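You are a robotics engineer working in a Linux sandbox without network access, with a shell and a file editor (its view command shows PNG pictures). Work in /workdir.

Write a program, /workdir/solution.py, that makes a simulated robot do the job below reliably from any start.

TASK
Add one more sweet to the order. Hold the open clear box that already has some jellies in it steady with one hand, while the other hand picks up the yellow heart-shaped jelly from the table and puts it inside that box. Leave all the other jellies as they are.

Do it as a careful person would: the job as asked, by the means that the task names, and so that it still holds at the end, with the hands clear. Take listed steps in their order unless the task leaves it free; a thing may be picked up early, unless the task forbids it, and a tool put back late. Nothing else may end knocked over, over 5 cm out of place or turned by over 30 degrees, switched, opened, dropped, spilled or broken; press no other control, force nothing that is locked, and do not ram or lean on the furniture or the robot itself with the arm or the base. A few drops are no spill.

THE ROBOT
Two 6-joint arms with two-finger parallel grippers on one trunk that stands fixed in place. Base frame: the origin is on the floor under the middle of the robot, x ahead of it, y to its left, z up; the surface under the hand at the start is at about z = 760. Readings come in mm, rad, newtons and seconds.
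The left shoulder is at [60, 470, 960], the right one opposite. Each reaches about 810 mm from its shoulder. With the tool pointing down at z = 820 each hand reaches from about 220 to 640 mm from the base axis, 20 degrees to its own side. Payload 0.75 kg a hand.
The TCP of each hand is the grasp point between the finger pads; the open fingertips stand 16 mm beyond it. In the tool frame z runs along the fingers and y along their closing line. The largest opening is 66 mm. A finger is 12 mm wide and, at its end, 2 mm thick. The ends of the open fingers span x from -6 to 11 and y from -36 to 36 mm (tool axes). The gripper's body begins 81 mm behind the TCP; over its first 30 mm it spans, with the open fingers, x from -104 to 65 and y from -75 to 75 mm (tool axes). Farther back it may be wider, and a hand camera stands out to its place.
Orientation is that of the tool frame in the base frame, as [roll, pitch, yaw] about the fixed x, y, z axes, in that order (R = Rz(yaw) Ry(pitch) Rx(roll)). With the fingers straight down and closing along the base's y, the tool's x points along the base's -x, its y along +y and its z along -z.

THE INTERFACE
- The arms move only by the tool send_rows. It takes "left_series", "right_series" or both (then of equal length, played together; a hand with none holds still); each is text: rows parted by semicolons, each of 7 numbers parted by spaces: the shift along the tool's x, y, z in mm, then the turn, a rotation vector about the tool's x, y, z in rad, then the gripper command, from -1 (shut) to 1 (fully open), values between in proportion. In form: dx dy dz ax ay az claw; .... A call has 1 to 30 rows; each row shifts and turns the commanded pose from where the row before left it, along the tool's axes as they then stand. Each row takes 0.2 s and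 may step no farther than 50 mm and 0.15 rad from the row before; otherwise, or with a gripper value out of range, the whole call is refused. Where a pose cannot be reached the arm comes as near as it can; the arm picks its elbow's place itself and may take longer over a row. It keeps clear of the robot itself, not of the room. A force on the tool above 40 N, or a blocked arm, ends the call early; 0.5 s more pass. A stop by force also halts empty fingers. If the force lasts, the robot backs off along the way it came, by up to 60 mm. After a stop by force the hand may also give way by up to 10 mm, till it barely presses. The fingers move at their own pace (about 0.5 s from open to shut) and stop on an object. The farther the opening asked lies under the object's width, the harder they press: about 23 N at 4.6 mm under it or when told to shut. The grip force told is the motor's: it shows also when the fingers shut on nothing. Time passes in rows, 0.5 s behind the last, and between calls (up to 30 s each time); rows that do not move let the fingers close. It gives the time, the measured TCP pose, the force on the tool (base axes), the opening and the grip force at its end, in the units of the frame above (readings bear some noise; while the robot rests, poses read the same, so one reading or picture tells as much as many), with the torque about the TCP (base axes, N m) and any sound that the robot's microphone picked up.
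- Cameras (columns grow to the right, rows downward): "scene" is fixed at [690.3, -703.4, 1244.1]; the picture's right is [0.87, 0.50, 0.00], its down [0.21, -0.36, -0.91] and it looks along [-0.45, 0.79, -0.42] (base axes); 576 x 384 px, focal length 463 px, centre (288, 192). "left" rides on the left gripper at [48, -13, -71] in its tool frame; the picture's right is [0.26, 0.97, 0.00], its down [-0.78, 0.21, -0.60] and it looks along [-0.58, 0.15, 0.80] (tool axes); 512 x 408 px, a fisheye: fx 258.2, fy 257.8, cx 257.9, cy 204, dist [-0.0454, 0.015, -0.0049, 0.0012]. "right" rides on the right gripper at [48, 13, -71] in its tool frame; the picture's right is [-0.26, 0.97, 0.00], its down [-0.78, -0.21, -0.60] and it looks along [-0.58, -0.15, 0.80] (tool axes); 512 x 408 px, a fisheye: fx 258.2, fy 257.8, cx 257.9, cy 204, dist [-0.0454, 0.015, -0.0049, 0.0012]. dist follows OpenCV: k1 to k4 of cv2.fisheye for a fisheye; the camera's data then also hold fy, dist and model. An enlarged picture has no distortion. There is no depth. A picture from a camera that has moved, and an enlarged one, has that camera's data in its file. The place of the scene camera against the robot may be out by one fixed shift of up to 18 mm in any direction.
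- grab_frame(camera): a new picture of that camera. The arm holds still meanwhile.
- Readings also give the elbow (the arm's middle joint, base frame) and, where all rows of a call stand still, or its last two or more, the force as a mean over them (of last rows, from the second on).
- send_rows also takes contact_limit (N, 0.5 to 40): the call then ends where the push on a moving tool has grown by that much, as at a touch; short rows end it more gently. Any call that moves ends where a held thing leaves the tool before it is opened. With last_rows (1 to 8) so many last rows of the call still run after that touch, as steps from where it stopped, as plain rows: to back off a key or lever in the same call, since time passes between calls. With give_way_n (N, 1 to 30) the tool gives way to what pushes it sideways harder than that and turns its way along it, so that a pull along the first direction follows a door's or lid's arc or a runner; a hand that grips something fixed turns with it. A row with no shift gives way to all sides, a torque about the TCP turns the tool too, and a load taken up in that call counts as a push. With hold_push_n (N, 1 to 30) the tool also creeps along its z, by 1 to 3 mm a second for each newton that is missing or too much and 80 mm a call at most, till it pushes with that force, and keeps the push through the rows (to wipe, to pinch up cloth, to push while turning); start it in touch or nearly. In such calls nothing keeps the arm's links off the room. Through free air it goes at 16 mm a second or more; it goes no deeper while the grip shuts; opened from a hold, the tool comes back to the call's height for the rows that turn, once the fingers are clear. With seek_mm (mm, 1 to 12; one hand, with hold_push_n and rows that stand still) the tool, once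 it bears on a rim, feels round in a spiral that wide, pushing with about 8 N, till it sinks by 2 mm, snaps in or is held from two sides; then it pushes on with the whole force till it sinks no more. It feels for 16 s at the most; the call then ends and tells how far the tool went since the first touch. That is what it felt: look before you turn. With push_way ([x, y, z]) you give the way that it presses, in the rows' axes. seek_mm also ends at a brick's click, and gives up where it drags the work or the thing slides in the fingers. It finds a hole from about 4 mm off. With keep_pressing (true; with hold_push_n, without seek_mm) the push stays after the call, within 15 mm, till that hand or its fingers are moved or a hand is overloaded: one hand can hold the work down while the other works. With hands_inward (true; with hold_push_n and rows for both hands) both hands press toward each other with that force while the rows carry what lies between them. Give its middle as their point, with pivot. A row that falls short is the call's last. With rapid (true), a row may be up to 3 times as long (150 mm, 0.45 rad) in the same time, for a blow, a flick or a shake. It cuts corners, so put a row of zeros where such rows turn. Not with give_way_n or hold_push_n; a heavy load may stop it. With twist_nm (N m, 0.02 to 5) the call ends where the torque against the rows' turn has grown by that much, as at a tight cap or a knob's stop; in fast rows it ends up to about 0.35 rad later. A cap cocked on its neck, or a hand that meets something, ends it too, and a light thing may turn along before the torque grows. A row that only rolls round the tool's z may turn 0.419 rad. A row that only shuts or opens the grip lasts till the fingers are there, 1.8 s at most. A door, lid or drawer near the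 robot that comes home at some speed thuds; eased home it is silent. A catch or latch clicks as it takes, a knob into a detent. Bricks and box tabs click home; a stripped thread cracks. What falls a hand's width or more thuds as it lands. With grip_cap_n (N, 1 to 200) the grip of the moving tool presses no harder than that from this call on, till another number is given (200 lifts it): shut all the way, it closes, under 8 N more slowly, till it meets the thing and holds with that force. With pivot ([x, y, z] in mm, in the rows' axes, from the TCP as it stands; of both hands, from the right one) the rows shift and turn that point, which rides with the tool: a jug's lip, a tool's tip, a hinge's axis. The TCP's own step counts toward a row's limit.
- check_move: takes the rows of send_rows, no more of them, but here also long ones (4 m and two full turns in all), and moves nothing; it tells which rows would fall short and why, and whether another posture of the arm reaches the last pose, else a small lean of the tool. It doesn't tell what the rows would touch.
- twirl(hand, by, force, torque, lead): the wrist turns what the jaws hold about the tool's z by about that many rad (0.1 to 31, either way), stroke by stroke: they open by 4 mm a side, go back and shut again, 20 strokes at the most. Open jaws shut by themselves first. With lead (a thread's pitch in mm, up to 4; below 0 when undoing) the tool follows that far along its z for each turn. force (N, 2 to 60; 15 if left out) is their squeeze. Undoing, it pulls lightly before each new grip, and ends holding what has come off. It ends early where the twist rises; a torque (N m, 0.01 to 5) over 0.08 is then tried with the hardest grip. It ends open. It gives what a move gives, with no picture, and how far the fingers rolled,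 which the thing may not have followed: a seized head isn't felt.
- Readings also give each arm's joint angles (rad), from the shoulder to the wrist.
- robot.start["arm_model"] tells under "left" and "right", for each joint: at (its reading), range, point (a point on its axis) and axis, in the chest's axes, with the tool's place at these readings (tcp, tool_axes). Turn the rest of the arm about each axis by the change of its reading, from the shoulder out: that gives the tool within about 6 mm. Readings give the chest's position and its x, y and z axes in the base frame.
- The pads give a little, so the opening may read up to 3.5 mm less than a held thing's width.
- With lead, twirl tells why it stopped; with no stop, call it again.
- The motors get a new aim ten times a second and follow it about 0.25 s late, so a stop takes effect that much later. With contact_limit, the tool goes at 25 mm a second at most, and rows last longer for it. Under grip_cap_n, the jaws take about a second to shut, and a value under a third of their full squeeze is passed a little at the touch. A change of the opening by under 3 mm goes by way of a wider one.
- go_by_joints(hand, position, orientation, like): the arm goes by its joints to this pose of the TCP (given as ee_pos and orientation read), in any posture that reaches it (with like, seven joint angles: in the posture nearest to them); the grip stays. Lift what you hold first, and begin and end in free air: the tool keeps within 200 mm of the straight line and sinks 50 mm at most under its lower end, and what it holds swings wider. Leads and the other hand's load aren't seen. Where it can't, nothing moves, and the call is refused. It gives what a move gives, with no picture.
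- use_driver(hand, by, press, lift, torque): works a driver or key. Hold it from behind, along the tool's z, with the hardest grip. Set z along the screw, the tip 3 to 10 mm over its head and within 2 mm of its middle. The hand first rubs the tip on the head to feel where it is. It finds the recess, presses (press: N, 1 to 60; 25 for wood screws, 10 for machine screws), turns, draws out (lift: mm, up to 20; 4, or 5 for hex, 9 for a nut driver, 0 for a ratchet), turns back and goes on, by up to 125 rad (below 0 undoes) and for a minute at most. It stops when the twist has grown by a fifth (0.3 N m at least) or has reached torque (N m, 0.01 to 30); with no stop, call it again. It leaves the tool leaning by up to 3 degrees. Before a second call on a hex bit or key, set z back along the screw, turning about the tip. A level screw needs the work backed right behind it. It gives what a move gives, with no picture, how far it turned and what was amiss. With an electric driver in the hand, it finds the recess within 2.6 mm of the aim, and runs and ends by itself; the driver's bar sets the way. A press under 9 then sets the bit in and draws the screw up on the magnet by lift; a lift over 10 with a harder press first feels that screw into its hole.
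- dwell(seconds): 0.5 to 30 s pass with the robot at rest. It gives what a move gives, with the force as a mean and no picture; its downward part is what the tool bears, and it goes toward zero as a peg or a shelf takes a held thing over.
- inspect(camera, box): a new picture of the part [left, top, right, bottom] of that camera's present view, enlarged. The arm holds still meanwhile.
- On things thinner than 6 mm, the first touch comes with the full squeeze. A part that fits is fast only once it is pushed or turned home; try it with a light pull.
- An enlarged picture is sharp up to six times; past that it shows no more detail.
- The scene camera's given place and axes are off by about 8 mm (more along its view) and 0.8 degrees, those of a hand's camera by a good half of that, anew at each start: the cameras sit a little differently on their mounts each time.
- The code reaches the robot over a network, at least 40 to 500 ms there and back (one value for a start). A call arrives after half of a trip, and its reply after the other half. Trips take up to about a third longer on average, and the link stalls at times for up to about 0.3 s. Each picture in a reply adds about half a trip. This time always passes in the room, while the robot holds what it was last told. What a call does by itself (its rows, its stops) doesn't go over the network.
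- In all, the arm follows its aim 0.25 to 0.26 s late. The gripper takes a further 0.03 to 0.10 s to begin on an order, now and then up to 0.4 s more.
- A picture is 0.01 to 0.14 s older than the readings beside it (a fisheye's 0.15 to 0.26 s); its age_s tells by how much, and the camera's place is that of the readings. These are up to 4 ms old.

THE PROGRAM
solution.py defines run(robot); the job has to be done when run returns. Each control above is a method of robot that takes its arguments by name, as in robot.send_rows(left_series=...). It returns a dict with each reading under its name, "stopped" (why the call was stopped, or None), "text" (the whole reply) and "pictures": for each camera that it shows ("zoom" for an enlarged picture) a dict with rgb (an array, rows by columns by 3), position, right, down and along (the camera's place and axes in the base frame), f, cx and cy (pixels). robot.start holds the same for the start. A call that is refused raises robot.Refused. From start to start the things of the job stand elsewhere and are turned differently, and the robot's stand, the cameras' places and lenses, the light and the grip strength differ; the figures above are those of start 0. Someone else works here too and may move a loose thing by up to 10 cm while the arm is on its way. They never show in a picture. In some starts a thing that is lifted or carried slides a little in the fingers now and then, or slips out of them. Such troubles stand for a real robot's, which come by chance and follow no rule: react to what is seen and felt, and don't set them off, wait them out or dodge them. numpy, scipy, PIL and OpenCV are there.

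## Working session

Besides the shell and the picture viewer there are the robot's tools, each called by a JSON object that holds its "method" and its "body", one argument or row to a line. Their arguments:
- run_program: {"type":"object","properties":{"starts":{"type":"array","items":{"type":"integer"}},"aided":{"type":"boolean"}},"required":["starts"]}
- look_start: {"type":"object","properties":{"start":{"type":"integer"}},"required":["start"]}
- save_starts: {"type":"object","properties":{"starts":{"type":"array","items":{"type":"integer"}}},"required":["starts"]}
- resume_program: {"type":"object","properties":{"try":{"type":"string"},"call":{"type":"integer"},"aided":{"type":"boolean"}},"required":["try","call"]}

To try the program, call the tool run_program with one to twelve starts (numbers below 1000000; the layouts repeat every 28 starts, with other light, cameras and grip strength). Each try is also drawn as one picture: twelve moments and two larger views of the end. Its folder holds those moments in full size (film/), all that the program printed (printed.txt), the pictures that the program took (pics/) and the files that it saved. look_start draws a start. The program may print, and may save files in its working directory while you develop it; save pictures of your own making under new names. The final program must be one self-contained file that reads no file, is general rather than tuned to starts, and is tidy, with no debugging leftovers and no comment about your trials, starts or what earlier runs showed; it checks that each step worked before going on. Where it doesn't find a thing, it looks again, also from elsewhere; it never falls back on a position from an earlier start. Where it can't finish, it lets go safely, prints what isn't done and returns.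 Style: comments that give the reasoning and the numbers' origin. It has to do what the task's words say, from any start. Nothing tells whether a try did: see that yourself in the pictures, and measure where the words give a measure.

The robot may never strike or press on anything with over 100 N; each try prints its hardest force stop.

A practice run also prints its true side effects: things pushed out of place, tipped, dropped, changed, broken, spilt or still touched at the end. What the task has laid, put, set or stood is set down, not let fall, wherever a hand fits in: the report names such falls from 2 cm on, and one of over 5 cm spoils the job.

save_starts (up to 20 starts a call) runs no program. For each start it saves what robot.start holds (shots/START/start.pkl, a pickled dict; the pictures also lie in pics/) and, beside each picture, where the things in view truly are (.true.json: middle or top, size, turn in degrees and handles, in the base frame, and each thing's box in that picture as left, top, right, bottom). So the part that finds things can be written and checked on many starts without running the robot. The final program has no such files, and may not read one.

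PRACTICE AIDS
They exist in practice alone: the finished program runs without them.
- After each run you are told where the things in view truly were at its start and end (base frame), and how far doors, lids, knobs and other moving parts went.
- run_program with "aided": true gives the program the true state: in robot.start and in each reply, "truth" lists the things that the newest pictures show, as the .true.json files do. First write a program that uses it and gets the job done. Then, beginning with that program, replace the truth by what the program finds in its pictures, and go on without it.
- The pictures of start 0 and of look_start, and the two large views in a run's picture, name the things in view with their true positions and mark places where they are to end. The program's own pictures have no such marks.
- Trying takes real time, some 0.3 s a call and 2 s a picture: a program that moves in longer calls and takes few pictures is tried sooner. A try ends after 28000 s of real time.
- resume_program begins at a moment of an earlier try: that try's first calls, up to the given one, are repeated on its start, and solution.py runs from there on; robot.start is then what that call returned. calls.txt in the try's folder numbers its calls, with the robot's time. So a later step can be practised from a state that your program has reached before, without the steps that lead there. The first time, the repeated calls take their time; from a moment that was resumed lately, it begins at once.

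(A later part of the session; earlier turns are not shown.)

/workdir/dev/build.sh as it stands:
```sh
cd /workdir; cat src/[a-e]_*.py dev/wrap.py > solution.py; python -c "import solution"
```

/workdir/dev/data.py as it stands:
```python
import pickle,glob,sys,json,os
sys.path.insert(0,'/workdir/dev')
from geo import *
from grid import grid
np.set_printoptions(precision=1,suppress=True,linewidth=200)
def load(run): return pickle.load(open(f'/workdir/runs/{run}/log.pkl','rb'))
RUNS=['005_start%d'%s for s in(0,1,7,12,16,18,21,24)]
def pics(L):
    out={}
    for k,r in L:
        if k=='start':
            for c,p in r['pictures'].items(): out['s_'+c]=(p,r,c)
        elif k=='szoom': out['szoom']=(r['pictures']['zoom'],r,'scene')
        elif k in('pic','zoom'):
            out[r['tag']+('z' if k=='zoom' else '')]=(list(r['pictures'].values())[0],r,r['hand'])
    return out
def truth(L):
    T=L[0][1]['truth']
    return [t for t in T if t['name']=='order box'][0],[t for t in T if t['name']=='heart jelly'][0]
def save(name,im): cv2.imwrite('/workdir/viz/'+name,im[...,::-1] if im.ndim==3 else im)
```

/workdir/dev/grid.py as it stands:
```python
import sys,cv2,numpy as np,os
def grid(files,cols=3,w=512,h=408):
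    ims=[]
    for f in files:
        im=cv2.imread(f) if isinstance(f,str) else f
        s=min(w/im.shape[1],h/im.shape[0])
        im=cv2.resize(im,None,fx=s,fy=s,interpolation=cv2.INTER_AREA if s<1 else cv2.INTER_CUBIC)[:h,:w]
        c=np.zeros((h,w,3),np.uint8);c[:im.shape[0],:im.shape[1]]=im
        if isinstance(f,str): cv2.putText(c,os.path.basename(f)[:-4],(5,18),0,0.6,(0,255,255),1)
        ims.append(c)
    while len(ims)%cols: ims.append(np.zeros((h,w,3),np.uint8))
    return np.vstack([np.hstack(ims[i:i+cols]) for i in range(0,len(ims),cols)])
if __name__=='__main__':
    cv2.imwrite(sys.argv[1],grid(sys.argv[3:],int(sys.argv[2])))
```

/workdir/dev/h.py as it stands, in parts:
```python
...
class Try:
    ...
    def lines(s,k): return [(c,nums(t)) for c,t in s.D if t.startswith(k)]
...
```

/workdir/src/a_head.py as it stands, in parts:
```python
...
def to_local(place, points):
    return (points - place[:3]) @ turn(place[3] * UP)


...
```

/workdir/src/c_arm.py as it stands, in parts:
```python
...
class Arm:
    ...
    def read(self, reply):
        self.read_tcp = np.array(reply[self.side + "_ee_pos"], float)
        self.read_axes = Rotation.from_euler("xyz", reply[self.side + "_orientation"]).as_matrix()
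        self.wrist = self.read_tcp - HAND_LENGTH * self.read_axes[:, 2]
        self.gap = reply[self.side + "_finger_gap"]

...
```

{"method": "run_program", "body": {
  "starts": [3,7,9],
  "aided": true
}}

```text
start 3: the program ran to its end; ended at 160 s after 82 calls; force stops 0; side effects: none; picture: runs/010_start3/film.png
truly, at the start (base frame, mm): order box middle [430.0, -47.0, 808.0], turned 55.0 degrees; heart jelly middle [343.0, 167.0, 769.0]; flower jelly middle [367.0, -66.0, 793.0]; swirl jelly middle [367.0, -66.0, 774.0]; shell jelly middle [451.0, -66.0, 794.0]; star jelly middle [413.0, -96.0, 773.0]; flower jelly middle [406.0, -36.0, 772.0]; daisy jelly middle [435.0, 4.0, 792.0]; rose jelly middle [453.0, -67.0, 773.0]; ring jelly middle [457.0, -130.0, 774.0]; heart jelly middle [435.0, 4.0, 772.0]; barcode sticker middle [540.0, -95.0, 806.0], turned 62.0 degrees; daisy jelly middle [497.0, -98.0, 772.0]; dahlia jelly middle [483.0, -24.0, 773.0]; flower jelly middle [527.0, 129.0, 794.0]; flower jelly middle [528.0, -55.0, 772.0]
truly, at the end (base frame, mm): order box middle [430.0, -48.0, 808.0], turned 55.0 degrees; heart jelly middle [343.0, 167.0, 769.0]; dessert fork middle [425.0, -255.0, 764.0], turned 76.0 degrees; flower jelly middle [367.0, -67.0, 793.0]; star jelly middle [413.0, -97.0, 773.0]; ring jelly middle [457.0, -131.0, 774.0]; swirl jelly middle [367.0, -67.0, 774.0]; shell jelly middle [451.0, -67.0, 794.0]; flower jelly middle [527.0, 129.0, 794.0]; crumpled tissue middle [508.0, -322.0, 772.0]; rose jelly middle [453.0, -68.0, 773.0]; barcode sticker middle [540.0, -95.0, 806.0], turned 62.0 degrees; daisy jelly middle [498.0, -99.0, 772.0]; flower jelly middle [406.0, -37.0, 772.0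]; ring jelly middle [527.0, 128.0, 774.0]; order box lid middle [619.0, 124.0, 870.0], turned 118.0 degrees

start 7: the program ran to its end; ended at 155 s after 78 calls; force stops 0; side effects: none; picture: runs/010_start7/film.png
truly, at the start (base frame, mm): order box middle [430.0, -47.0, 808.0], turned 55.0 degrees; heart jelly middle [392.0, 160.0, 769.0]; flower jelly middle [367.0, -66.0, 793.0]; swirl jelly middle [367.0, -66.0, 774.0]; star jelly middle [413.0, -96.0, 773.0]; shell jelly middle [451.0, -66.0, 794.0]; ring jelly middle [457.0, -130.0, 774.0]; flower jelly middle [406.0, -36.0, 772.0]; rose jelly middle [453.0, -67.0, 773.0]; daisy jelly middle [435.0, 4.0, 792.0]; dessert fork middle [425.0, -255.0, 764.0], turned 76.0 degrees; daisy jelly middle [497.0, -98.0, 772.0]; barcode sticker middle [540.0, -95.0, 806.0], turned 62.0 degrees; heart jelly middle [435.0, 4.0, 772.0]; dahlia jelly middle [483.0, -24.0, 773.0]; flower jelly middle [528.0, -55.0, 772.0]
truly, at the end (base frame, mm): order box middle [431.0, -47.0, 808.0], turned 55.0 degrees; heart jelly middle [392.0, 158.0, 769.0]; dessert fork middle [425.0, -255.0, 764.0], turned 76.0 degrees; flower jelly middle [368.0, -66.0, 793.0]; ring jelly middle [458.0, -130.0, 774.0]; star jelly middle [414.0, -96.0, 773.0]; swirl jelly middle [368.0, -66.0, 774.0]; shell jelly middle [452.0, -66.0, 794.0]; crumpled tissue middle [508.0, -322.0, 772.0]; flower jelly middle [527.0, 129.0, 794.0]; rose jelly middle [454.0, -67.0, 773.0]; barcode sticker middle [541.0, -94.0, 806.0], turned 62.0 degrees; daisy jelly middle [499.0, -98.0, 772.0]; flower jelly middle [407.0, -36.0, 772.0]; ring jelly middle [527.0, 128.0, 774.0]; order box lid middle [619.0, 124.0, 870.0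], turned 118.0 degrees

start 9: the program ran to its end; ended at 175 s after 86 calls; force stops 0; side effects: none; picture: runs/010_start9/film.png
truly, at the start (base frame, mm): order box middle [430.0, -47.0, 808.0], turned 55.0 degrees; heart jelly middle [403.0, 158.0, 769.0]; flower jelly middle [367.0, -66.0, 793.0]; swirl jelly middle [367.0, -66.0, 774.0]; shell jelly middle [451.0, -66.0, 794.0]; star jelly middle [413.0, -96.0, 773.0]; daisy jelly middle [435.0, 4.0, 792.0]; flower jelly middle [406.0, -36.0, 772.0]; rose jelly middle [453.0, -67.0, 773.0]; ring jelly middle [457.0, -130.0, 774.0]; heart jelly middle [435.0, 4.0, 772.0]; barcode sticker middle [540.0, -95.0, 806.0], turned 62.0 degrees; dahlia jelly middle [483.0, -24.0, 773.0]; daisy jelly middle [497.0, -98.0, 772.0]; flower jelly middle [528.0, -55.0, 772.0]; dessert fork middle [425.0, -255.0, 764.0], turned 76.0 degrees
truly, at the end (base frame, mm): order box middle [429.0, -47.0, 808.0], turned 55.0 degrees; heart jelly middle [408.0, 157.0, 769.0]; dessert fork middle [425.0, -255.0, 764.0], turned 76.0 degrees; flower jelly middle [366.0, -66.0, 793.0]; ring jelly middle [456.0, -130.0, 774.0]; star jelly middle [413.0, -96.0, 773.0]; swirl jelly middle [367.0, -66.0, 774.0]; shell jelly middle [451.0, -66.0, 794.0]; flower jelly middle [527.0, 129.0, 794.0]; crumpled tissue middle [508.0, -322.0, 772.0]; rose jelly middle [453.0, -67.0, 773.0]; barcode sticker middle [540.0, -94.0, 806.0], turned 62.0 degrees; daisy jelly middle [497.0, -98.0, 772.0]; flower jelly middle [406.0, -35.0, 772.0]; ring jelly middle [527.0, 128.0, 774.0]; daisy jelly middle [434.0, 5.0, 792.0]
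```

```bash
cd /workdir; grep -E "TOUCH|\] heart|tcp|fingers left|STOP" runs/010_start*/dbg.txt | cut -c14-120 | sed 's/dbg.txt//'
```

```text
t3/:[36] TOUCH box [15.6 14.7 12.  11.1  9.1  8.   7.9  7.6]
t3/:[42] heart [346.2 175.4 760.2] 223.02 1.0 0.98 0.98 [97.8 37.8 44.4 37.8]
t3/:[49] heart [346.2 174.5 764.3] 222.2 1.0 0.93 1.0 [93.3 34.4 34.4 20. ]
t3/:[51] heart [343.3 170.8 761.8] 222.02 1.0 0.83 1.0 [83.3 35.6 32.2 38.9]
t3/:[53] heart [341.8 169.4 760.9] 221.25 1.0 0.86 0.95 [44.4 85.6 40.  53.3]
t3/:[55] heart [341.2 168.3 760.4] 221.6 1.0 0.96 0.94 [95.6 30.  94.4 44.4]
t3/:[61] TOUCH heart [ 6.5  3.6  0.9 -0.3 -0.3 -0.2]
t3/:[62] heart [341.3 167.8 760.2] 221.48 1.0 0.98 0.92 [97.8 42.2 47.7 37.8]
t3/:[62] tcp [339.8 171.7 776.2]
t3/:[66] fingers left 33.9
t3/:[67] fingers left 44.7
t3/:[68] fingers left 31.8
t3/:[69] fingers left 44.7
t3/:[70] fingers left 31.8
t3/:[71] fingers left 44.7
t3/:[72] fingers left 30.3
t3/:[73] fingers left 45.3
t3/:[74] fingers left 29.1
t3/:[75] fingers left 45.0
t3/:[76] fingers left 46.2
t7/:[34] TOUCH box [16.  13.4 11.1  8.1  7.9  7.9  7.6]
t7/:[40] heart [399.8 172.4 761.3] 129.07 1.0 0.98 0.93 [97.8 40.  40.  41.1]
t7/:[46] heart [396.4 165.9 762.4] 127.73 1.0 0.94 1.0 [94.4 38.9 43.3 36.7]
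t7/:[48] heart [395.8 162.7 761. ] 127.69 1.0 1.0 0.99 [100.   40.   45.6  32.9]
t7/:[50] heart [395.1 161.2 760.3] 127.93 1.0 1.0 0.92 [ 98.9 100.   47.8  58.9]
t7/:[52] heart [395.5 159.7 760.4] 127.8 1.0 0.96 0.91 [95.6 43.3 95.6 50. ]
t7/:[58] TOUCH heart [ 4.9  2.2  0.5 -0.4 -0.4 -0.4]
t7/:[59] heart [395.6 159.3 760.4] 128.48 1.0 0.84 0.91 [84.4 48.9 84.4 48.9]
t7/:[59] tcp [398.7 162.  776.3]
t7/:[63] fingers left 32.4
t7/:[64] fingers left 45.2
t7/:[65] fingers left 31.6
t7/:[66] fingers left 44.9
t7/:[67] fingers left 30.4
t7/:[68] fingers left 44.5
t7/:[69] fingers left 30.4
t7/:[70] fingers left 45.6
t7/:[71] fingers left 27.7
t7/:[72] fingers left 44.5
t7/:[73] fingers left 45.6
t9/:[40] TOUCH box [16.8 13.5 12.3 10.   5.6  3.3  2.9  2.1  1.3  0.8  0.8]
t9/:[46] heart [403.9 169.7 762.5] 306.29 1.0 1.0 0.98 [100.   51.1  37.8  20. ]
t9/:[52] heart [409.4 170.2 765.5] 309.26 1.0 0.97 1.0 [96.7 36.7 40.  22.2]
t9/:[54] heart [411.8 172.8 763.9] 310.24 1.0 1.0 1.0 [100.   42.2  40.   32.2]
t9/:[56] heart [412.8 173.6 763.4] 310.23 1.0 1.0 1.0 [100.   46.7  40.   43.3]
t9/:[58] heart [413.3 173.9 762.7] 310.17 1.0 0.94 0.98 [94.4 46.7 30.  45.9]
t9/:[65] TOUCH heart [ 6.   4.   3.2 -0.   0.  -0.3 -0.4]
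t9/:[66] heart [414.  173.8 762.2] 309.91 1.0 0.94 0.97 [93.3 94.4 51.1 42.2]
t9/:[66] tcp [411.9 172.2 778.4]
t9/:[70] fingers left 33.7
t9/:[71] fingers left 44.7
t9/:[72] fingers left 32.6
t9/:[73] fingers left 45.5
t9/:[74] fingers left 31.9
t9/:[75] fingers left 44.9
t9/:[76] fingers left 28.4
t9/:[77] fingers left 45.3
t9/:[78] fingers left 28.6
t9/:[79] fingers left 44.7
t9/:[80] fingers left 45.5
```

```bash
cd /workdir; sed -i 's/= 15, 5 /= 15, 4 /' src/e_job.py; sh dev/build.sh; cat > dev/rep.py <<'E'
exec(open('/workdir/dev/h.py').read())
for d in sorted(glob.glob(f'/workdir/runs/{sys.argv[1]}_start*'),key=lambda d:int(d.split('start')[1])):
    T=Try(os.path.basename(d));o=[T.name[9:],'n%d'%len(T.L)]
    tr=[(i,l[2]['truth']) for i,l in enumerate(T.L) if l[2].get('truth') and l[2].get('pictures')]
    if tr:
        B=[(i,np.r_[t['centre'][:2],760,np.radians(t['yaw'])]) for i,x in tr for t in x if t['name']=='order box']
        o+=['box',B[0][1][:2],'maxmove %.0f'%max(np.linalg.norm(b[:2]-B[0][1][:2]) for i,b in B)]
        H=[];last=None
        for i,x in tr:
            b=([b for j,b in B if j<=i] or [B[0][1]])[-1]
            for t in x:
                p=np.array(t['centre'])
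                if t['name']=='heart jelly' and (np.linalg.norm(to_local(b,p)-[45,25,12])>9) and to_local(b,p)[1]>30 and p[2]<790:
                    if last is None or np.linalg.norm(p-last)>8:H.append('%d:%s'%(i,to_local(b,p).round().astype(int)));last=p
        o+=H
    F=max(np.linalg.norm(l[2][h+'_contact_force']) for l in T.L for h in('left','right') if 'left_ee_pos' in l[2])
    o+=['F%.0f'%F,'stops',[c for c,n in T.lines('STOP')],'rel',*[n for c,n in T.lines('release')],'room',[float(n[6]) for c,n in T.lines('plan')][-1:],'new',[int(n[0]) for c,n in T.lines('new area')]]
    print(*o)
E
```

```text
(no output)
```

{"method": "run_program", "body": {
  "starts": [2,4,5,6,8,10,11,12,13,14,15,16],
  "aided": true
}}

```text
start 2: the program ran to its end; ended at 145 s after 62 calls; force stops 0; side effects: none; picture: runs/011_start2/film.png
truly, at the start (base frame, mm): order box middle [480.0, -97.0, 808.0], turned 55.0 degrees; heart jelly middle [471.0, 228.0, 769.0]; flower jelly middle [417.0, -116.0, 793.0]; swirl jelly middle [417.0, -116.0, 774.0]; flower jelly middle [456.0, -86.0, 772.0]; star jelly middle [463.0, -146.0, 773.0]; shell jelly middle [501.0, -116.0, 794.0]; daisy jelly middle [485.0, -46.0, 792.0]; heart jelly middle [485.0, -46.0, 772.0]; rose jelly middle [503.0, -117.0, 773.0]; ring jelly middle [507.0, -180.0, 774.0]; dahlia jelly middle [533.0, -74.0, 773.0]; dessert fork middle [475.0, -305.0, 764.0], turned 76.0 degrees; daisy jelly middle [547.0, -148.0, 772.0]; barcode sticker middle [590.0, -145.0, 806.0], turned 62.0 degrees; flower jelly middle [577.0, 79.0, 794.0]
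truly, at the end (base frame, mm): order box middle [478.0, -95.0, 808.0], turned 55.0 degrees; heart jelly middle [432.0, -34.0, 772.0]; flower jelly middle [416.0, -114.0, 793.0]; swirl jelly middle [416.0, -115.0, 774.0]; star jelly middle [463.0, -144.0, 773.0]; dessert fork middle [475.0, -305.0, 764.0], turned 76.0 degrees; shell jelly middle [501.0, -114.0, 794.0]; ring jelly middle [506.0, -178.0, 774.0]; flower jelly middle [456.0, -84.0, 772.0]; rose jelly middle [503.0, -115.0, 773.0]; daisy jelly middle [484.0, -43.0, 792.0]; daisy jelly middle [547.0, -146.0, 772.0]; barcode sticker middle [589.0, -141.0, 806.0], turned 62.0 degrees; heart jelly middle [484.0, -44.0, 772.0]; dahlia jelly middle [533.0, -71.0, 773.0]; crumpled tissue middle [558.0, -372.0, 772.0]

start 4: the program ran to its end; ended at 135 s after 62 calls; force stops 0; side effects: none; picture: runs/011_start4/film.png
truly, at the start (base frame, mm): order box middle [430.0, -147.0, 808.0], turned 55.0 degrees; heart jelly middle [358.0, 172.0, 769.0]; flower jelly middle [367.0, -166.0, 793.0]; swirl jelly middle [367.0, -166.0, 774.0]; daisy jelly middle [435.0, -96.0, 792.0]; flower jelly middle [406.0, -136.0, 772.0]; shell jelly middle [451.0, -166.0, 794.0]; heart jelly middle [435.0, -96.0, 772.0]; star jelly middle [413.0, -196.0, 773.0]; rose jelly middle [453.0, -167.0, 773.0]; dahlia jelly middle [483.0, -124.0, 773.0]; ring jelly middle [457.0, -230.0, 774.0]; flower jelly middle [527.0, 29.0, 794.0]; daisy jelly middle [497.0, -198.0, 772.0]; barcode sticker middle [540.0, -195.0, 806.0], turned 62.0 degrees; shell jelly middle [545.0, -24.0, 794.0]
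truly, at the end (base frame, mm): order box middle [427.0, -146.0, 808.0], turned 55.0 degrees; heart jelly middle [384.0, -91.0, 772.0]; flower jelly middle [366.0, -163.0, 793.0]; swirl jelly middle [366.0, -164.0, 774.0]; star jelly middle [411.0, -194.0, 773.0]; shell jelly middle [449.0, -164.0, 794.0]; ring jelly middle [454.0, -229.0, 774.0]; flower jelly middle [405.0, -134.0, 772.0]; rose jelly middle [451.0, -165.0, 773.0]; daisy jelly middle [434.0, -94.0, 792.0]; dessert fork middle [425.0, -355.0, 764.0], turned 76.0 degrees; daisy jelly middle [495.0, -197.0, 772.0]; barcode sticker middle [538.0, -193.0, 806.0], turned 62.0 degrees; heart jelly middle [434.0, -94.0, 772.0]; dahlia jelly middle [482.0, -123.0, 773.0]; flower jelly middle [526.0, -154.0, 772.0]

start 5: the program ran to its end; ended at 138 s after 63 calls; force stops 1, the hardest at 40 N; side effects: none; picture: runs/011_start5/film.png
truly, at the start (base frame, mm): order box middle [480.0, -97.0, 808.0], turned 55.0 degrees; heart jelly middle [462.0, 227.0, 769.0]; flower jelly middle [417.0, -116.0, 793.0]; swirl jelly middle [417.0, -116.0, 774.0]; star jelly middle [463.0, -146.0, 773.0]; shell jelly middle [501.0, -116.0, 794.0]; flower jelly middle [456.0, -86.0, 772.0]; daisy jelly middle [485.0, -46.0, 792.0]; rose jelly middle [503.0, -117.0, 773.0]; ring jelly middle [507.0, -180.0, 774.0]; heart jelly middle [485.0, -46.0, 772.0]; dahlia jelly middle [533.0, -74.0, 773.0]; daisy jelly middle [547.0, -148.0, 772.0]; dessert fork middle [475.0, -305.0, 764.0], turned 76.0 degrees; barcode sticker middle [590.0, -145.0, 806.0], turned 62.0 degrees; flower jelly middle [578.0, -105.0, 772.0]
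truly, at the end (base frame, mm): order box middle [475.0, -90.0, 808.0], turned 55.0 degrees; heart jelly middle [427.0, -42.0, 772.0]; flower jelly middle [411.0, -110.0, 793.0]; swirl jelly middle [411.0, -111.0, 774.0]; star jelly middle [456.0, -142.0, 773.0]; shell jelly middle [496.0, -111.0, 794.0]; ring jelly middle [501.0, -175.0, 774.0]; dessert fork middle [475.0, -305.0, 764.0], turned 76.0 degrees; flower jelly middle [450.0, -81.0, 772.0]; rose jelly middle [498.0, -111.0, 773.0]; daisy jelly middle [480.0, -39.0, 792.0]; daisy jelly middle [542.0, -143.0, 772.0]; barcode sticker middle [585.0, -136.0, 806.0], turned 62.0 degrees; heart jelly middle [480.0, -40.0, 772.0]; dahlia jelly middle [528.0, -68.0, 773.0]; crumpled tissue middle [558.0, -372.0, 772.0]

start 6: the program ran to its end; ended at 152 s after 62 calls; force stops 0; side effects: none; picture: runs/011_start6/film.png
truly, at the start (base frame, mm): order box middle [430.0, -147.0, 808.0], turned 55.0 degrees; heart jelly middle [327.0, 136.0, 769.0]; flower jelly middle [527.0, 29.0, 794.0]; daisy jelly middle [435.0, -96.0, 792.0]; order box lid middle [619.0, 24.0, 870.0], turned 118.0 degrees; flower jelly middle [367.0, -166.0, 793.0]; ring jelly middle [527.0, 28.0, 774.0]; heart jelly middle [435.0, -96.0, 772.0]; shell jelly middle [545.0, -25.0, 794.0]; box lid middle [621.0, 19.0, 858.0], turned 116.0 degrees; dahlia jelly middle [576.0, 49.0, 795.0]; swirl jelly middle [367.0, -166.0, 774.0]; flower jelly middle [406.0, -136.0, 772.0]; ring jelly middle [545.0, -25.0, 774.0]; shell jelly middle [451.0, -166.0, 794.0]; star jelly middle [577.0, 53.0, 773.0]
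truly, at the end (base frame, mm): order box middle [428.0, -144.0, 808.0], turned 55.0 degrees; heart jelly middle [381.0, -98.0, 772.0]; flower jelly middle [365.0, -163.0, 793.0]; swirl jelly middle [365.0, -163.0, 774.0]; star jelly middle [411.0, -193.0, 773.0]; shell jelly middle [449.0, -163.0, 794.0]; ring jelly middle [454.0, -227.0, 774.0]; flower jelly middle [404.0, -133.0, 772.0]; rose jelly middle [451.0, -164.0, 773.0]; daisy jelly middle [433.0, -93.0, 792.0]; dessert fork middle [425.0, -355.0, 764.0], turned 76.0 degrees; daisy jelly middle [495.0, -195.0, 772.0]; barcode sticker middle [538.0, -191.0, 806.0], turned 62.0 degrees; heart jelly middle [433.0, -93.0, 772.0]; dahlia jelly middle [481.0, -121.0, 773.0]; flower jelly middle [526.0, -152.0, 772.0]

start 8: the program ran to its end; ended at 135 s after 61 calls; force stops 0; side effects: none; picture: runs/011_start8/film.png
truly, at the start (base frame, mm): order box middle [480.0, -97.0, 808.0], turned 55.0 degrees; heart jelly middle [481.0, 179.0, 769.0]; flower jelly middle [417.0, -116.0, 793.0]; swirl jelly middle [417.0, -116.0, 774.0]; star jelly middle [463.0, -146.0, 773.0]; flower jelly middle [456.0, -86.0, 772.0]; shell jelly middle [501.0, -116.0, 794.0]; daisy jelly middle [485.0, -46.0, 792.0]; rose jelly middle [503.0, -117.0, 773.0]; ring jelly middle [507.0, -180.0, 774.0]; heart jelly middle [485.0, -46.0, 772.0]; dessert fork middle [475.0, -305.0, 764.0], turned 76.0 degrees; dahlia jelly middle [533.0, -74.0, 773.0]; daisy jelly middle [547.0, -148.0, 772.0]; barcode sticker middle [590.0, -145.0, 806.0], turned 62.0 degrees; flower jelly middle [578.0, -105.0, 772.0]
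truly, at the end (base frame, mm): order box middle [477.0, -95.0, 808.0], turned 55.0 degrees; heart jelly middle [433.0, -42.0, 772.0]; flower jelly middle [415.0, -113.0, 793.0]; swirl jelly middle [415.0, -114.0, 774.0]; star jelly middle [461.0, -143.0, 773.0]; dessert fork middle [475.0, -305.0, 764.0], turned 76.0 degrees; shell jelly middle [500.0, -114.0, 794.0]; ring jelly middle [505.0, -178.0, 774.0]; flower jelly middle [455.0, -83.0, 772.0]; rose jelly middle [502.0, -115.0, 773.0]; daisy jelly middle [483.0, -43.0, 792.0]; daisy jelly middle [546.0, -146.0, 772.0]; barcode sticker middle [588.0, -143.0, 806.0], turned 62.0 degrees; heart jelly middle [484.0, -43.0, 772.0]; dahlia jelly middle [532.0, -72.0, 773.0]; crumpled tissue middle [558.0, -372.0, 772.0]

start 10: the program ran to its end; ended at 144 s after 64 calls; force stops 0; side effects: none; picture: runs/011_start10/film.png
truly, at the start (base frame, mm): order box middle [430.0, -147.0, 808.0], turned 55.0 degrees; heart jelly middle [397.0, 137.0, 769.0]; flower jelly middle [367.0, -166.0, 793.0]; flower jelly middle [527.0, 29.0, 794.0]; daisy jelly middle [435.0, -96.0, 792.0]; swirl jelly middle [367.0, -166.0, 774.0]; order box lid middle [619.0, 24.0, 870.0], turned 118.0 degrees; shell jelly middle [451.0, -166.0, 794.0]; ring jelly middle [527.0, 28.0, 774.0]; flower jelly middle [406.0, -136.0, 772.0]; heart jelly middle [435.0, -96.0, 772.0]; star jelly middle [413.0, -196.0, 773.0]; shell jelly middle [545.0, -25.0, 794.0]; box lid middle [621.0, 19.0, 858.0], turned 116.0 degrees; dahlia jelly middle [576.0, 49.0, 795.0]; rose jelly middle [453.0, -167.0, 773.0]
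truly, at the end (base frame, mm): order box middle [429.0, -147.0, 808.0], turned 56.0 degrees; heart jelly middle [389.0, -87.0, 772.0]; flower jelly middle [367.0, -167.0, 793.0]; swirl jelly middle [367.0, -167.0, 774.0]; star jelly middle [414.0, -197.0, 773.0]; shell jelly middle [451.0, -165.0, 794.0]; flower jelly middle [406.0, -136.0, 772.0]; ring jelly middle [458.0, -231.0, 774.0]; daisy jelly middle [433.0, -95.0, 792.0]; rose jelly middle [453.0, -167.0, 773.0]; dessert fork middle [425.0, -355.0, 764.0], turned 76.0 degrees; barcode sticker middle [541.0, -192.0, 806.0], turned 63.0 degrees; daisy jelly middle [499.0, -198.0, 772.0]; heart jelly middle [433.0, -96.0, 772.0]; dahlia jelly middle [482.0, -122.0, 773.0]; flower jelly middle [528.0, -153.0, 772.0]

start 11: the program ran to its end; ended at 152 s after 62 calls; force stops 1, the hardest at 40 N; side effects: none; picture: runs/011_start11/film.png
truly, at the start (base frame, mm): order box middle [430.0, -147.0, 808.0], turned 55.0 degrees; heart jelly middle [341.0, 157.0, 769.0]; flower jelly middle [367.0, -166.0, 793.0]; swirl jelly middle [367.0, -166.0, 774.0]; daisy jelly middle [435.0, -96.0, 792.0]; shell jelly middle [451.0, -166.0, 794.0]; flower jelly middle [406.0, -136.0, 772.0]; star jelly middle [413.0, -196.0, 773.0]; heart jelly middle [435.0, -96.0, 772.0]; rose jelly middle [453.0, -167.0, 773.0]; ring jelly middle [457.0, -230.0, 774.0]; flower jelly middle [527.0, 29.0, 794.0]; dahlia jelly middle [483.0, -124.0, 773.0]; barcode sticker middle [540.0, -195.0, 806.0], turned 62.0 degrees; daisy jelly middle [497.0, -198.0, 772.0]; order box lid middle [619.0, 24.0, 870.0], turned 118.0 degrees
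truly, at the end (base frame, mm): order box middle [425.0, -141.0, 808.0], turned 55.0 degrees; heart jelly middle [376.0, -93.0, 772.0]; flower jelly middle [363.0, -160.0, 793.0]; shell jelly middle [448.0, -161.0, 794.0]; star jelly middle [409.0, -191.0, 773.0]; swirl jelly middle [363.0, -161.0, 774.0]; ring jelly middle [453.0, -225.0, 774.0]; flower jelly middle [403.0, -130.0, 772.0]; rose jelly middle [449.0, -162.0, 773.0]; daisy jelly middle [431.0, -90.0, 792.0]; dessert fork middle [425.0, -355.0, 764.0], turned 76.0 degrees; barcode sticker middle [536.0, -188.0, 806.0], turned 62.0 degrees; daisy jelly middle [493.0, -194.0, 772.0]; heart jelly middle [431.0, -91.0, 772.0]; dahlia jelly middle [480.0, -119.0, 773.0]; flower jelly middle [524.0, -150.0, 772.0]

start 12: the program ran to its end; ended at 178 s after 68 calls; force stops 0; side effects: none; picture: runs/011_start12/film.png
truly, at the start (base frame, mm): order box middle [480.0, -97.0, 808.0], turned 55.0 degrees; heart jelly middle [380.0, 102.0, 769.0]; flower jelly middle [417.0, -116.0, 793.0]; swirl jelly middle [417.0, -116.0, 774.0]; daisy jelly middle [485.0, -46.0, 792.0]; star jelly middle [463.0, -146.0, 773.0]; shell jelly middle [501.0, -116.0, 794.0]; flower jelly middle [577.0, 79.0, 794.0]; flower jelly middle [456.0, -86.0, 772.0]; heart jelly middle [485.0, -46.0, 772.0]; ring jelly middle [507.0, -180.0, 774.0]; ring jelly middle [577.0, 78.0, 774.0]; rose jelly middle [503.0, -117.0, 773.0]; shell jelly middle [595.0, 25.0, 794.0]; dessert fork middle [475.0, -305.0, 764.0], turned 76.0 degrees; order box lid middle [669.0, 74.0, 870.0], turned 118.0 degrees
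truly, at the end (base frame, mm): order box middle [478.0, -93.0, 808.0], turned 55.0 degrees; heart jelly middle [438.0, -34.0, 772.0]; flower jelly middle [416.0, -112.0, 793.0]; swirl jelly middle [416.0, -112.0, 774.0]; star jelly middle [462.0, -142.0, 773.0]; dessert fork middle [475.0, -305.0, 764.0], turned 76.0 degrees; shell jelly middle [500.0, -112.0, 794.0]; ring jelly middle [506.0, -176.0, 774.0]; flower jelly middle [456.0, -82.0, 772.0]; rose jelly middle [502.0, -113.0, 773.0]; daisy jelly middle [484.0, -42.0, 792.0]; daisy jelly middle [546.0, -145.0, 772.0]; barcode sticker middle [589.0, -140.0, 806.0], turned 62.0 degrees; heart jelly middle [484.0, -42.0, 772.0]; crumpled tissue middle [558.0, -372.0, 772.0]; dahlia jelly middle [533.0, -70.0, 773.0]

start 13: the program ran to its end; ended at 140 s after 61 calls; force stops 0; side effects: none; picture: runs/011_start13/film.png
truly, at the start (base frame, mm): order box middle [430.0, -97.0, 808.0], turned 55.0 degrees; heart jelly middle [422.0, 189.0, 769.0]; flower jelly middle [367.0, -116.0, 793.0]; swirl jelly middle [367.0, -116.0, 774.0]; shell jelly middle [451.0, -116.0, 794.0]; daisy jelly middle [435.0, -46.0, 792.0]; flower jelly middle [406.0, -86.0, 772.0]; star jelly middle [413.0, -146.0, 773.0]; heart jelly middle [435.0, -46.0, 772.0]; rose jelly middle [453.0, -117.0, 773.0]; ring jelly middle [457.0, -180.0, 774.0]; dahlia jelly middle [483.0, -74.0, 773.0]; barcode sticker middle [540.0, -145.0, 806.0], turned 62.0 degrees; daisy jelly middle [497.0, -148.0, 772.0]; flower jelly middle [528.0, -105.0, 772.0]; flower jelly middle [527.0, 79.0, 794.0]
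truly, at the end (base frame, mm): order box middle [430.0, -97.0, 808.0], turned 54.0 degrees; heart jelly middle [380.0, -41.0, 772.0]; flower jelly middle [367.0, -115.0, 793.0]; star jelly middle [413.0, -146.0, 773.0]; swirl jelly middle [367.0, -116.0, 774.0]; shell jelly middle [451.0, -116.0, 794.0]; dessert fork middle [425.0, -305.0, 764.0], turned 76.0 degrees; ring jelly middle [456.0, -180.0, 774.0]; flower jelly middle [407.0, -85.0, 772.0]; rose jelly middle [453.0, -117.0, 773.0]; barcode sticker middle [540.0, -146.0, 806.0], turned 61.0 degrees; daisy jelly middle [497.0, -149.0, 772.0]; daisy jelly middle [435.0, -45.0, 792.0]; heart jelly middle [435.0, -46.0, 772.0]; dahlia jelly middle [484.0, -74.0, 773.0]; crumpled tissue middle [508.0, -372.0, 772.0]

start 14: the program ran to its end; ended at 141 s after 62 calls; force stops 0; side effects: none; picture: runs/011_start14/film.png
truly, at the start (base frame, mm): order box middle [430.0, -47.0, 808.0], turned 55.0 degrees; heart jelly middle [327.0, 170.0, 769.0]; flower jelly middle [367.0, -66.0, 793.0]; swirl jelly middle [367.0, -66.0, 774.0]; shell jelly middle [451.0, -66.0, 794.0]; star jelly middle [413.0, -96.0, 773.0]; flower jelly middle [406.0, -36.0, 772.0]; daisy jelly middle [435.0, 4.0, 792.0]; rose jelly middle [453.0, -67.0, 773.0]; ring jelly middle [457.0, -130.0, 774.0]; heart jelly middle [435.0, 4.0, 772.0]; dahlia jelly middle [483.0, -24.0, 773.0]; daisy jelly middle [497.0, -98.0, 772.0]; barcode sticker middle [540.0, -95.0, 806.0], turned 62.0 degrees; dessert fork middle [425.0, -255.0, 764.0], turned 76.0 degrees; flower jelly middle [527.0, 129.0, 794.0]
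truly, at the end (base frame, mm): order box middle [430.0, -47.0, 808.0], turned 54.0 degrees; heart jelly middle [387.0, 18.0, 772.0]; dessert fork middle [425.0, -255.0, 764.0], turned 76.0 degrees; flower jelly middle [367.0, -65.0, 793.0]; ring jelly middle [457.0, -131.0, 774.0]; star jelly middle [413.0, -96.0, 773.0]; shell jelly middle [451.0, -66.0, 794.0]; swirl jelly middle [367.0, -66.0, 774.0]; crumpled tissue middle [508.0, -322.0, 772.0]; flower jelly middle [527.0, 129.0, 794.0]; rose jelly middle [453.0, -67.0, 773.0]; barcode sticker middle [540.0, -95.0, 806.0], turned 62.0 degrees; daisy jelly middle [497.0, -99.0, 772.0]; flower jelly middle [407.0, -36.0, 772.0]; ring jelly middle [527.0, 128.0, 774.0]; order box lid middle [619.0, 124.0, 870.0], turned 118.0 degrees

start 15: the program ran to its end; ended at 141 s after 62 calls; force stops 1, the hardest at 40 N; side effects: none; picture: runs/011_start15/film.png
truly, at the start (base frame, mm): order box middle [430.0, -147.0, 808.0], turned 55.0 degrees; heart jelly middle [378.0, 133.0, 769.0]; flower jelly middle [367.0, -166.0, 793.0]; shell jelly middle [451.0, -166.0, 794.0]; star jelly middle [413.0, -196.0, 773.0]; swirl jelly middle [367.0, -166.0, 774.0]; ring jelly middle [457.0, -230.0, 774.0]; rose jelly middle [453.0, -167.0, 773.0]; flower jelly middle [406.0, -136.0, 772.0]; dessert fork middle [425.0, -355.0, 764.0], turned 76.0 degrees; barcode sticker middle [540.0, -195.0, 806.0], turned 62.0 degrees; daisy jelly middle [435.0, -96.0, 792.0]; daisy jelly middle [497.0, -198.0, 772.0]; heart jelly middle [435.0, -96.0, 772.0]; dahlia jelly middle [483.0, -124.0, 773.0]; flower jelly middle [528.0, -155.0, 772.0]
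truly, at the end (base frame, mm): order box middle [427.0, -138.0, 808.0], turned 54.0 degrees; heart jelly middle [385.0, -95.0, 772.0]; flower jelly middle [364.0, -156.0, 793.0]; swirl jelly middle [365.0, -156.0, 774.0]; star jelly middle [410.0, -186.0, 773.0]; shell jelly middle [449.0, -157.0, 794.0]; ring jelly middle [454.0, -221.0, 774.0]; flower jelly middle [406.0, -127.0, 772.0]; rose jelly middle [451.0, -158.0, 773.0]; daisy jelly middle [433.0, -86.0, 792.0]; barcode sticker middle [537.0, -186.0, 806.0], turned 61.0 degrees; daisy jelly middle [494.0, -190.0, 772.0]; dessert fork middle [425.0, -355.0, 764.0], turned 76.0 degrees; heart jelly middle [433.0, -87.0, 772.0]; dahlia jelly middle [481.0, -115.0, 773.0]; flower jelly middle [525.0, -147.0, 772.0]

start 16: the program ran to its end; ended at 148 s after 67 calls; force stops 0; side effects: none; picture: runs/011_start16/film.png
truly, at the start (base frame, mm): order box middle [430.0, -147.0, 808.0], turned 55.0 degrees; heart jelly middle [310.0, 199.0, 769.0]; flower jelly middle [367.0, -166.0, 793.0]; swirl jelly middle [367.0, -166.0, 774.0]; daisy jelly middle [435.0, -96.0, 792.0]; shell jelly middle [451.0, -166.0, 794.0]; flower jelly middle [406.0, -136.0, 772.0]; star jelly middle [413.0, -196.0, 773.0]; heart jelly middle [435.0, -96.0, 772.0]; rose jelly middle [453.0, -167.0, 773.0]; ring jelly middle [457.0, -230.0, 774.0]; dahlia jelly middle [483.0, -124.0, 773.0]; daisy jelly middle [497.0, -198.0, 772.0]; barcode sticker middle [540.0, -195.0, 806.0], turned 62.0 degrees; flower jelly middle [527.0, 29.0, 794.0]; flower jelly middle [528.0, -155.0, 772.0]
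truly, at the end (base frame, mm): order box middle [429.0, -146.0, 808.0], turned 55.0 degrees; heart jelly middle [381.0, -99.0, 772.0]; flower jelly middle [366.0, -165.0, 793.0]; swirl jelly middle [366.0, -166.0, 774.0]; star jelly middle [412.0, -196.0, 773.0]; shell jelly middle [450.0, -165.0, 793.0]; ring jelly middle [456.0, -230.0, 774.0]; flower jelly middle [406.0, -135.0, 772.0]; rose jelly middle [452.0, -166.0, 773.0]; daisy jelly middle [434.0, -95.0, 792.0]; dessert fork middle [425.0, -355.0, 764.0], turned 76.0 degrees; barcode sticker middle [539.0, -193.0, 806.0], turned 62.0 degrees; daisy jelly middle [497.0, -197.0, 772.0]; heart jelly middle [434.0, -95.0, 772.0]; dahlia jelly middle [482.0, -122.0, 773.0]; flower jelly middle [527.0, -153.0, 772.0]
```

```bash
cd /workdir; python dev/rep.py 011; grep STOP runs/011_*/dbg.txt | cut -c1-260
```

```text
2 n63 box [480. -97.] maxmove 4 0:[261 194   9] 49:[16 76 23] 51:[22 74 12] F39 stops [] rel [15.8 71.7 20.6] room [5.19] new [1436]
4 n63 box [ 430. -147.] maxmove 4 0:[220 242   9] 49:[21 73 29] 51:[18 69 12] F29 stops [] rel [15.9 69.7 28.9] room [3.12] new [1748]
5 n64 box [480. -97.] maxmove 9 0:[255 201   9] 49:[23 72 23] 51:[12 68 12] F37 stops [52] rel [21.1 71.1 24.9] room [4.6] new [1724]
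6 n63 box [ 430. -147.] maxmove 5 0:[173 247   9] 51:[10 66 12] F36 stops [] rel [10.7 69.9 34. ] room [4.01] new [1636]
8 n62 box [480. -97.] maxmove 4 0:[227 157   9] 48:[19 71 23] 50:[16 68 12] F32 stops [] rel [21.6 68.9 24.8] room [5.75] new [3272]
10 n65 box [ 430. -147.] maxmove 2 0:[214 190   9] 52:[26 67 14] F30 stops [] rel [16.6 69.4 27.5] room [4.51] new [1752]
11 n63 box [ 430. -147.] maxmove 8 0:[198 247   9] 48:[16 75 26] 50:[11 68 12] F36 stops [51] rel [10.6 72.2 30.5] room [4.1] new [1520]
12 n69 box [480. -97.] maxmove 4 0:[106 196   9] 55:[29 73 22] 57:[25 68 12] F38 stops [] rel [21.8 72.6 19.7] room [5.0] new [1748]
13 n62 box [430. -97.] maxmove 1 0:[230 171   9] 48:[17 75 21] 50:[16 73 12] F36 stops [] rel [20.3 74.7 22.7] room [5.34] new [1884]
14 n63 box [430. -47.] maxmove 1 0:[119 209   9] 49:[29 79 17] 51:[27 73 12] F35 stops [] rel [27.2 77.7 19.1] room [4.88] new [1564]
15 n63 box [ 430. -147.] maxmove 10 0:[200 203   9] 50:[10 60 12] F30 stops [51] rel [22.  66.7 32.3] room [3.08] new [1468]
16 n68 box [ 430. -147.] maxmove 3 0:[215 297   9] 55:[10 68 15] F31 stops [] rel [15.4 69.3 30.4] room [3.76] new [1700]
runs/011_start11/dbg.txt:[51] STOP stopped in row 5 (left hand): the force on the tool passed its limit at 40 N (the readings are from after the stop); the commanded pose is now the measured one
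runs/011_start15/dbg.txt:[51] STOP stopped in row 4 (left hand): the force on the tool passed its limit at 40 N (the readings are from after the stop); the commanded pose is now the measured one
runs/011_start5/dbg.txt:[52] STOP stopped in row 4 (left hand): the force on the tool passed its limit at 40 N (the readings are from after the stop); the commanded pose is now the measured one
```

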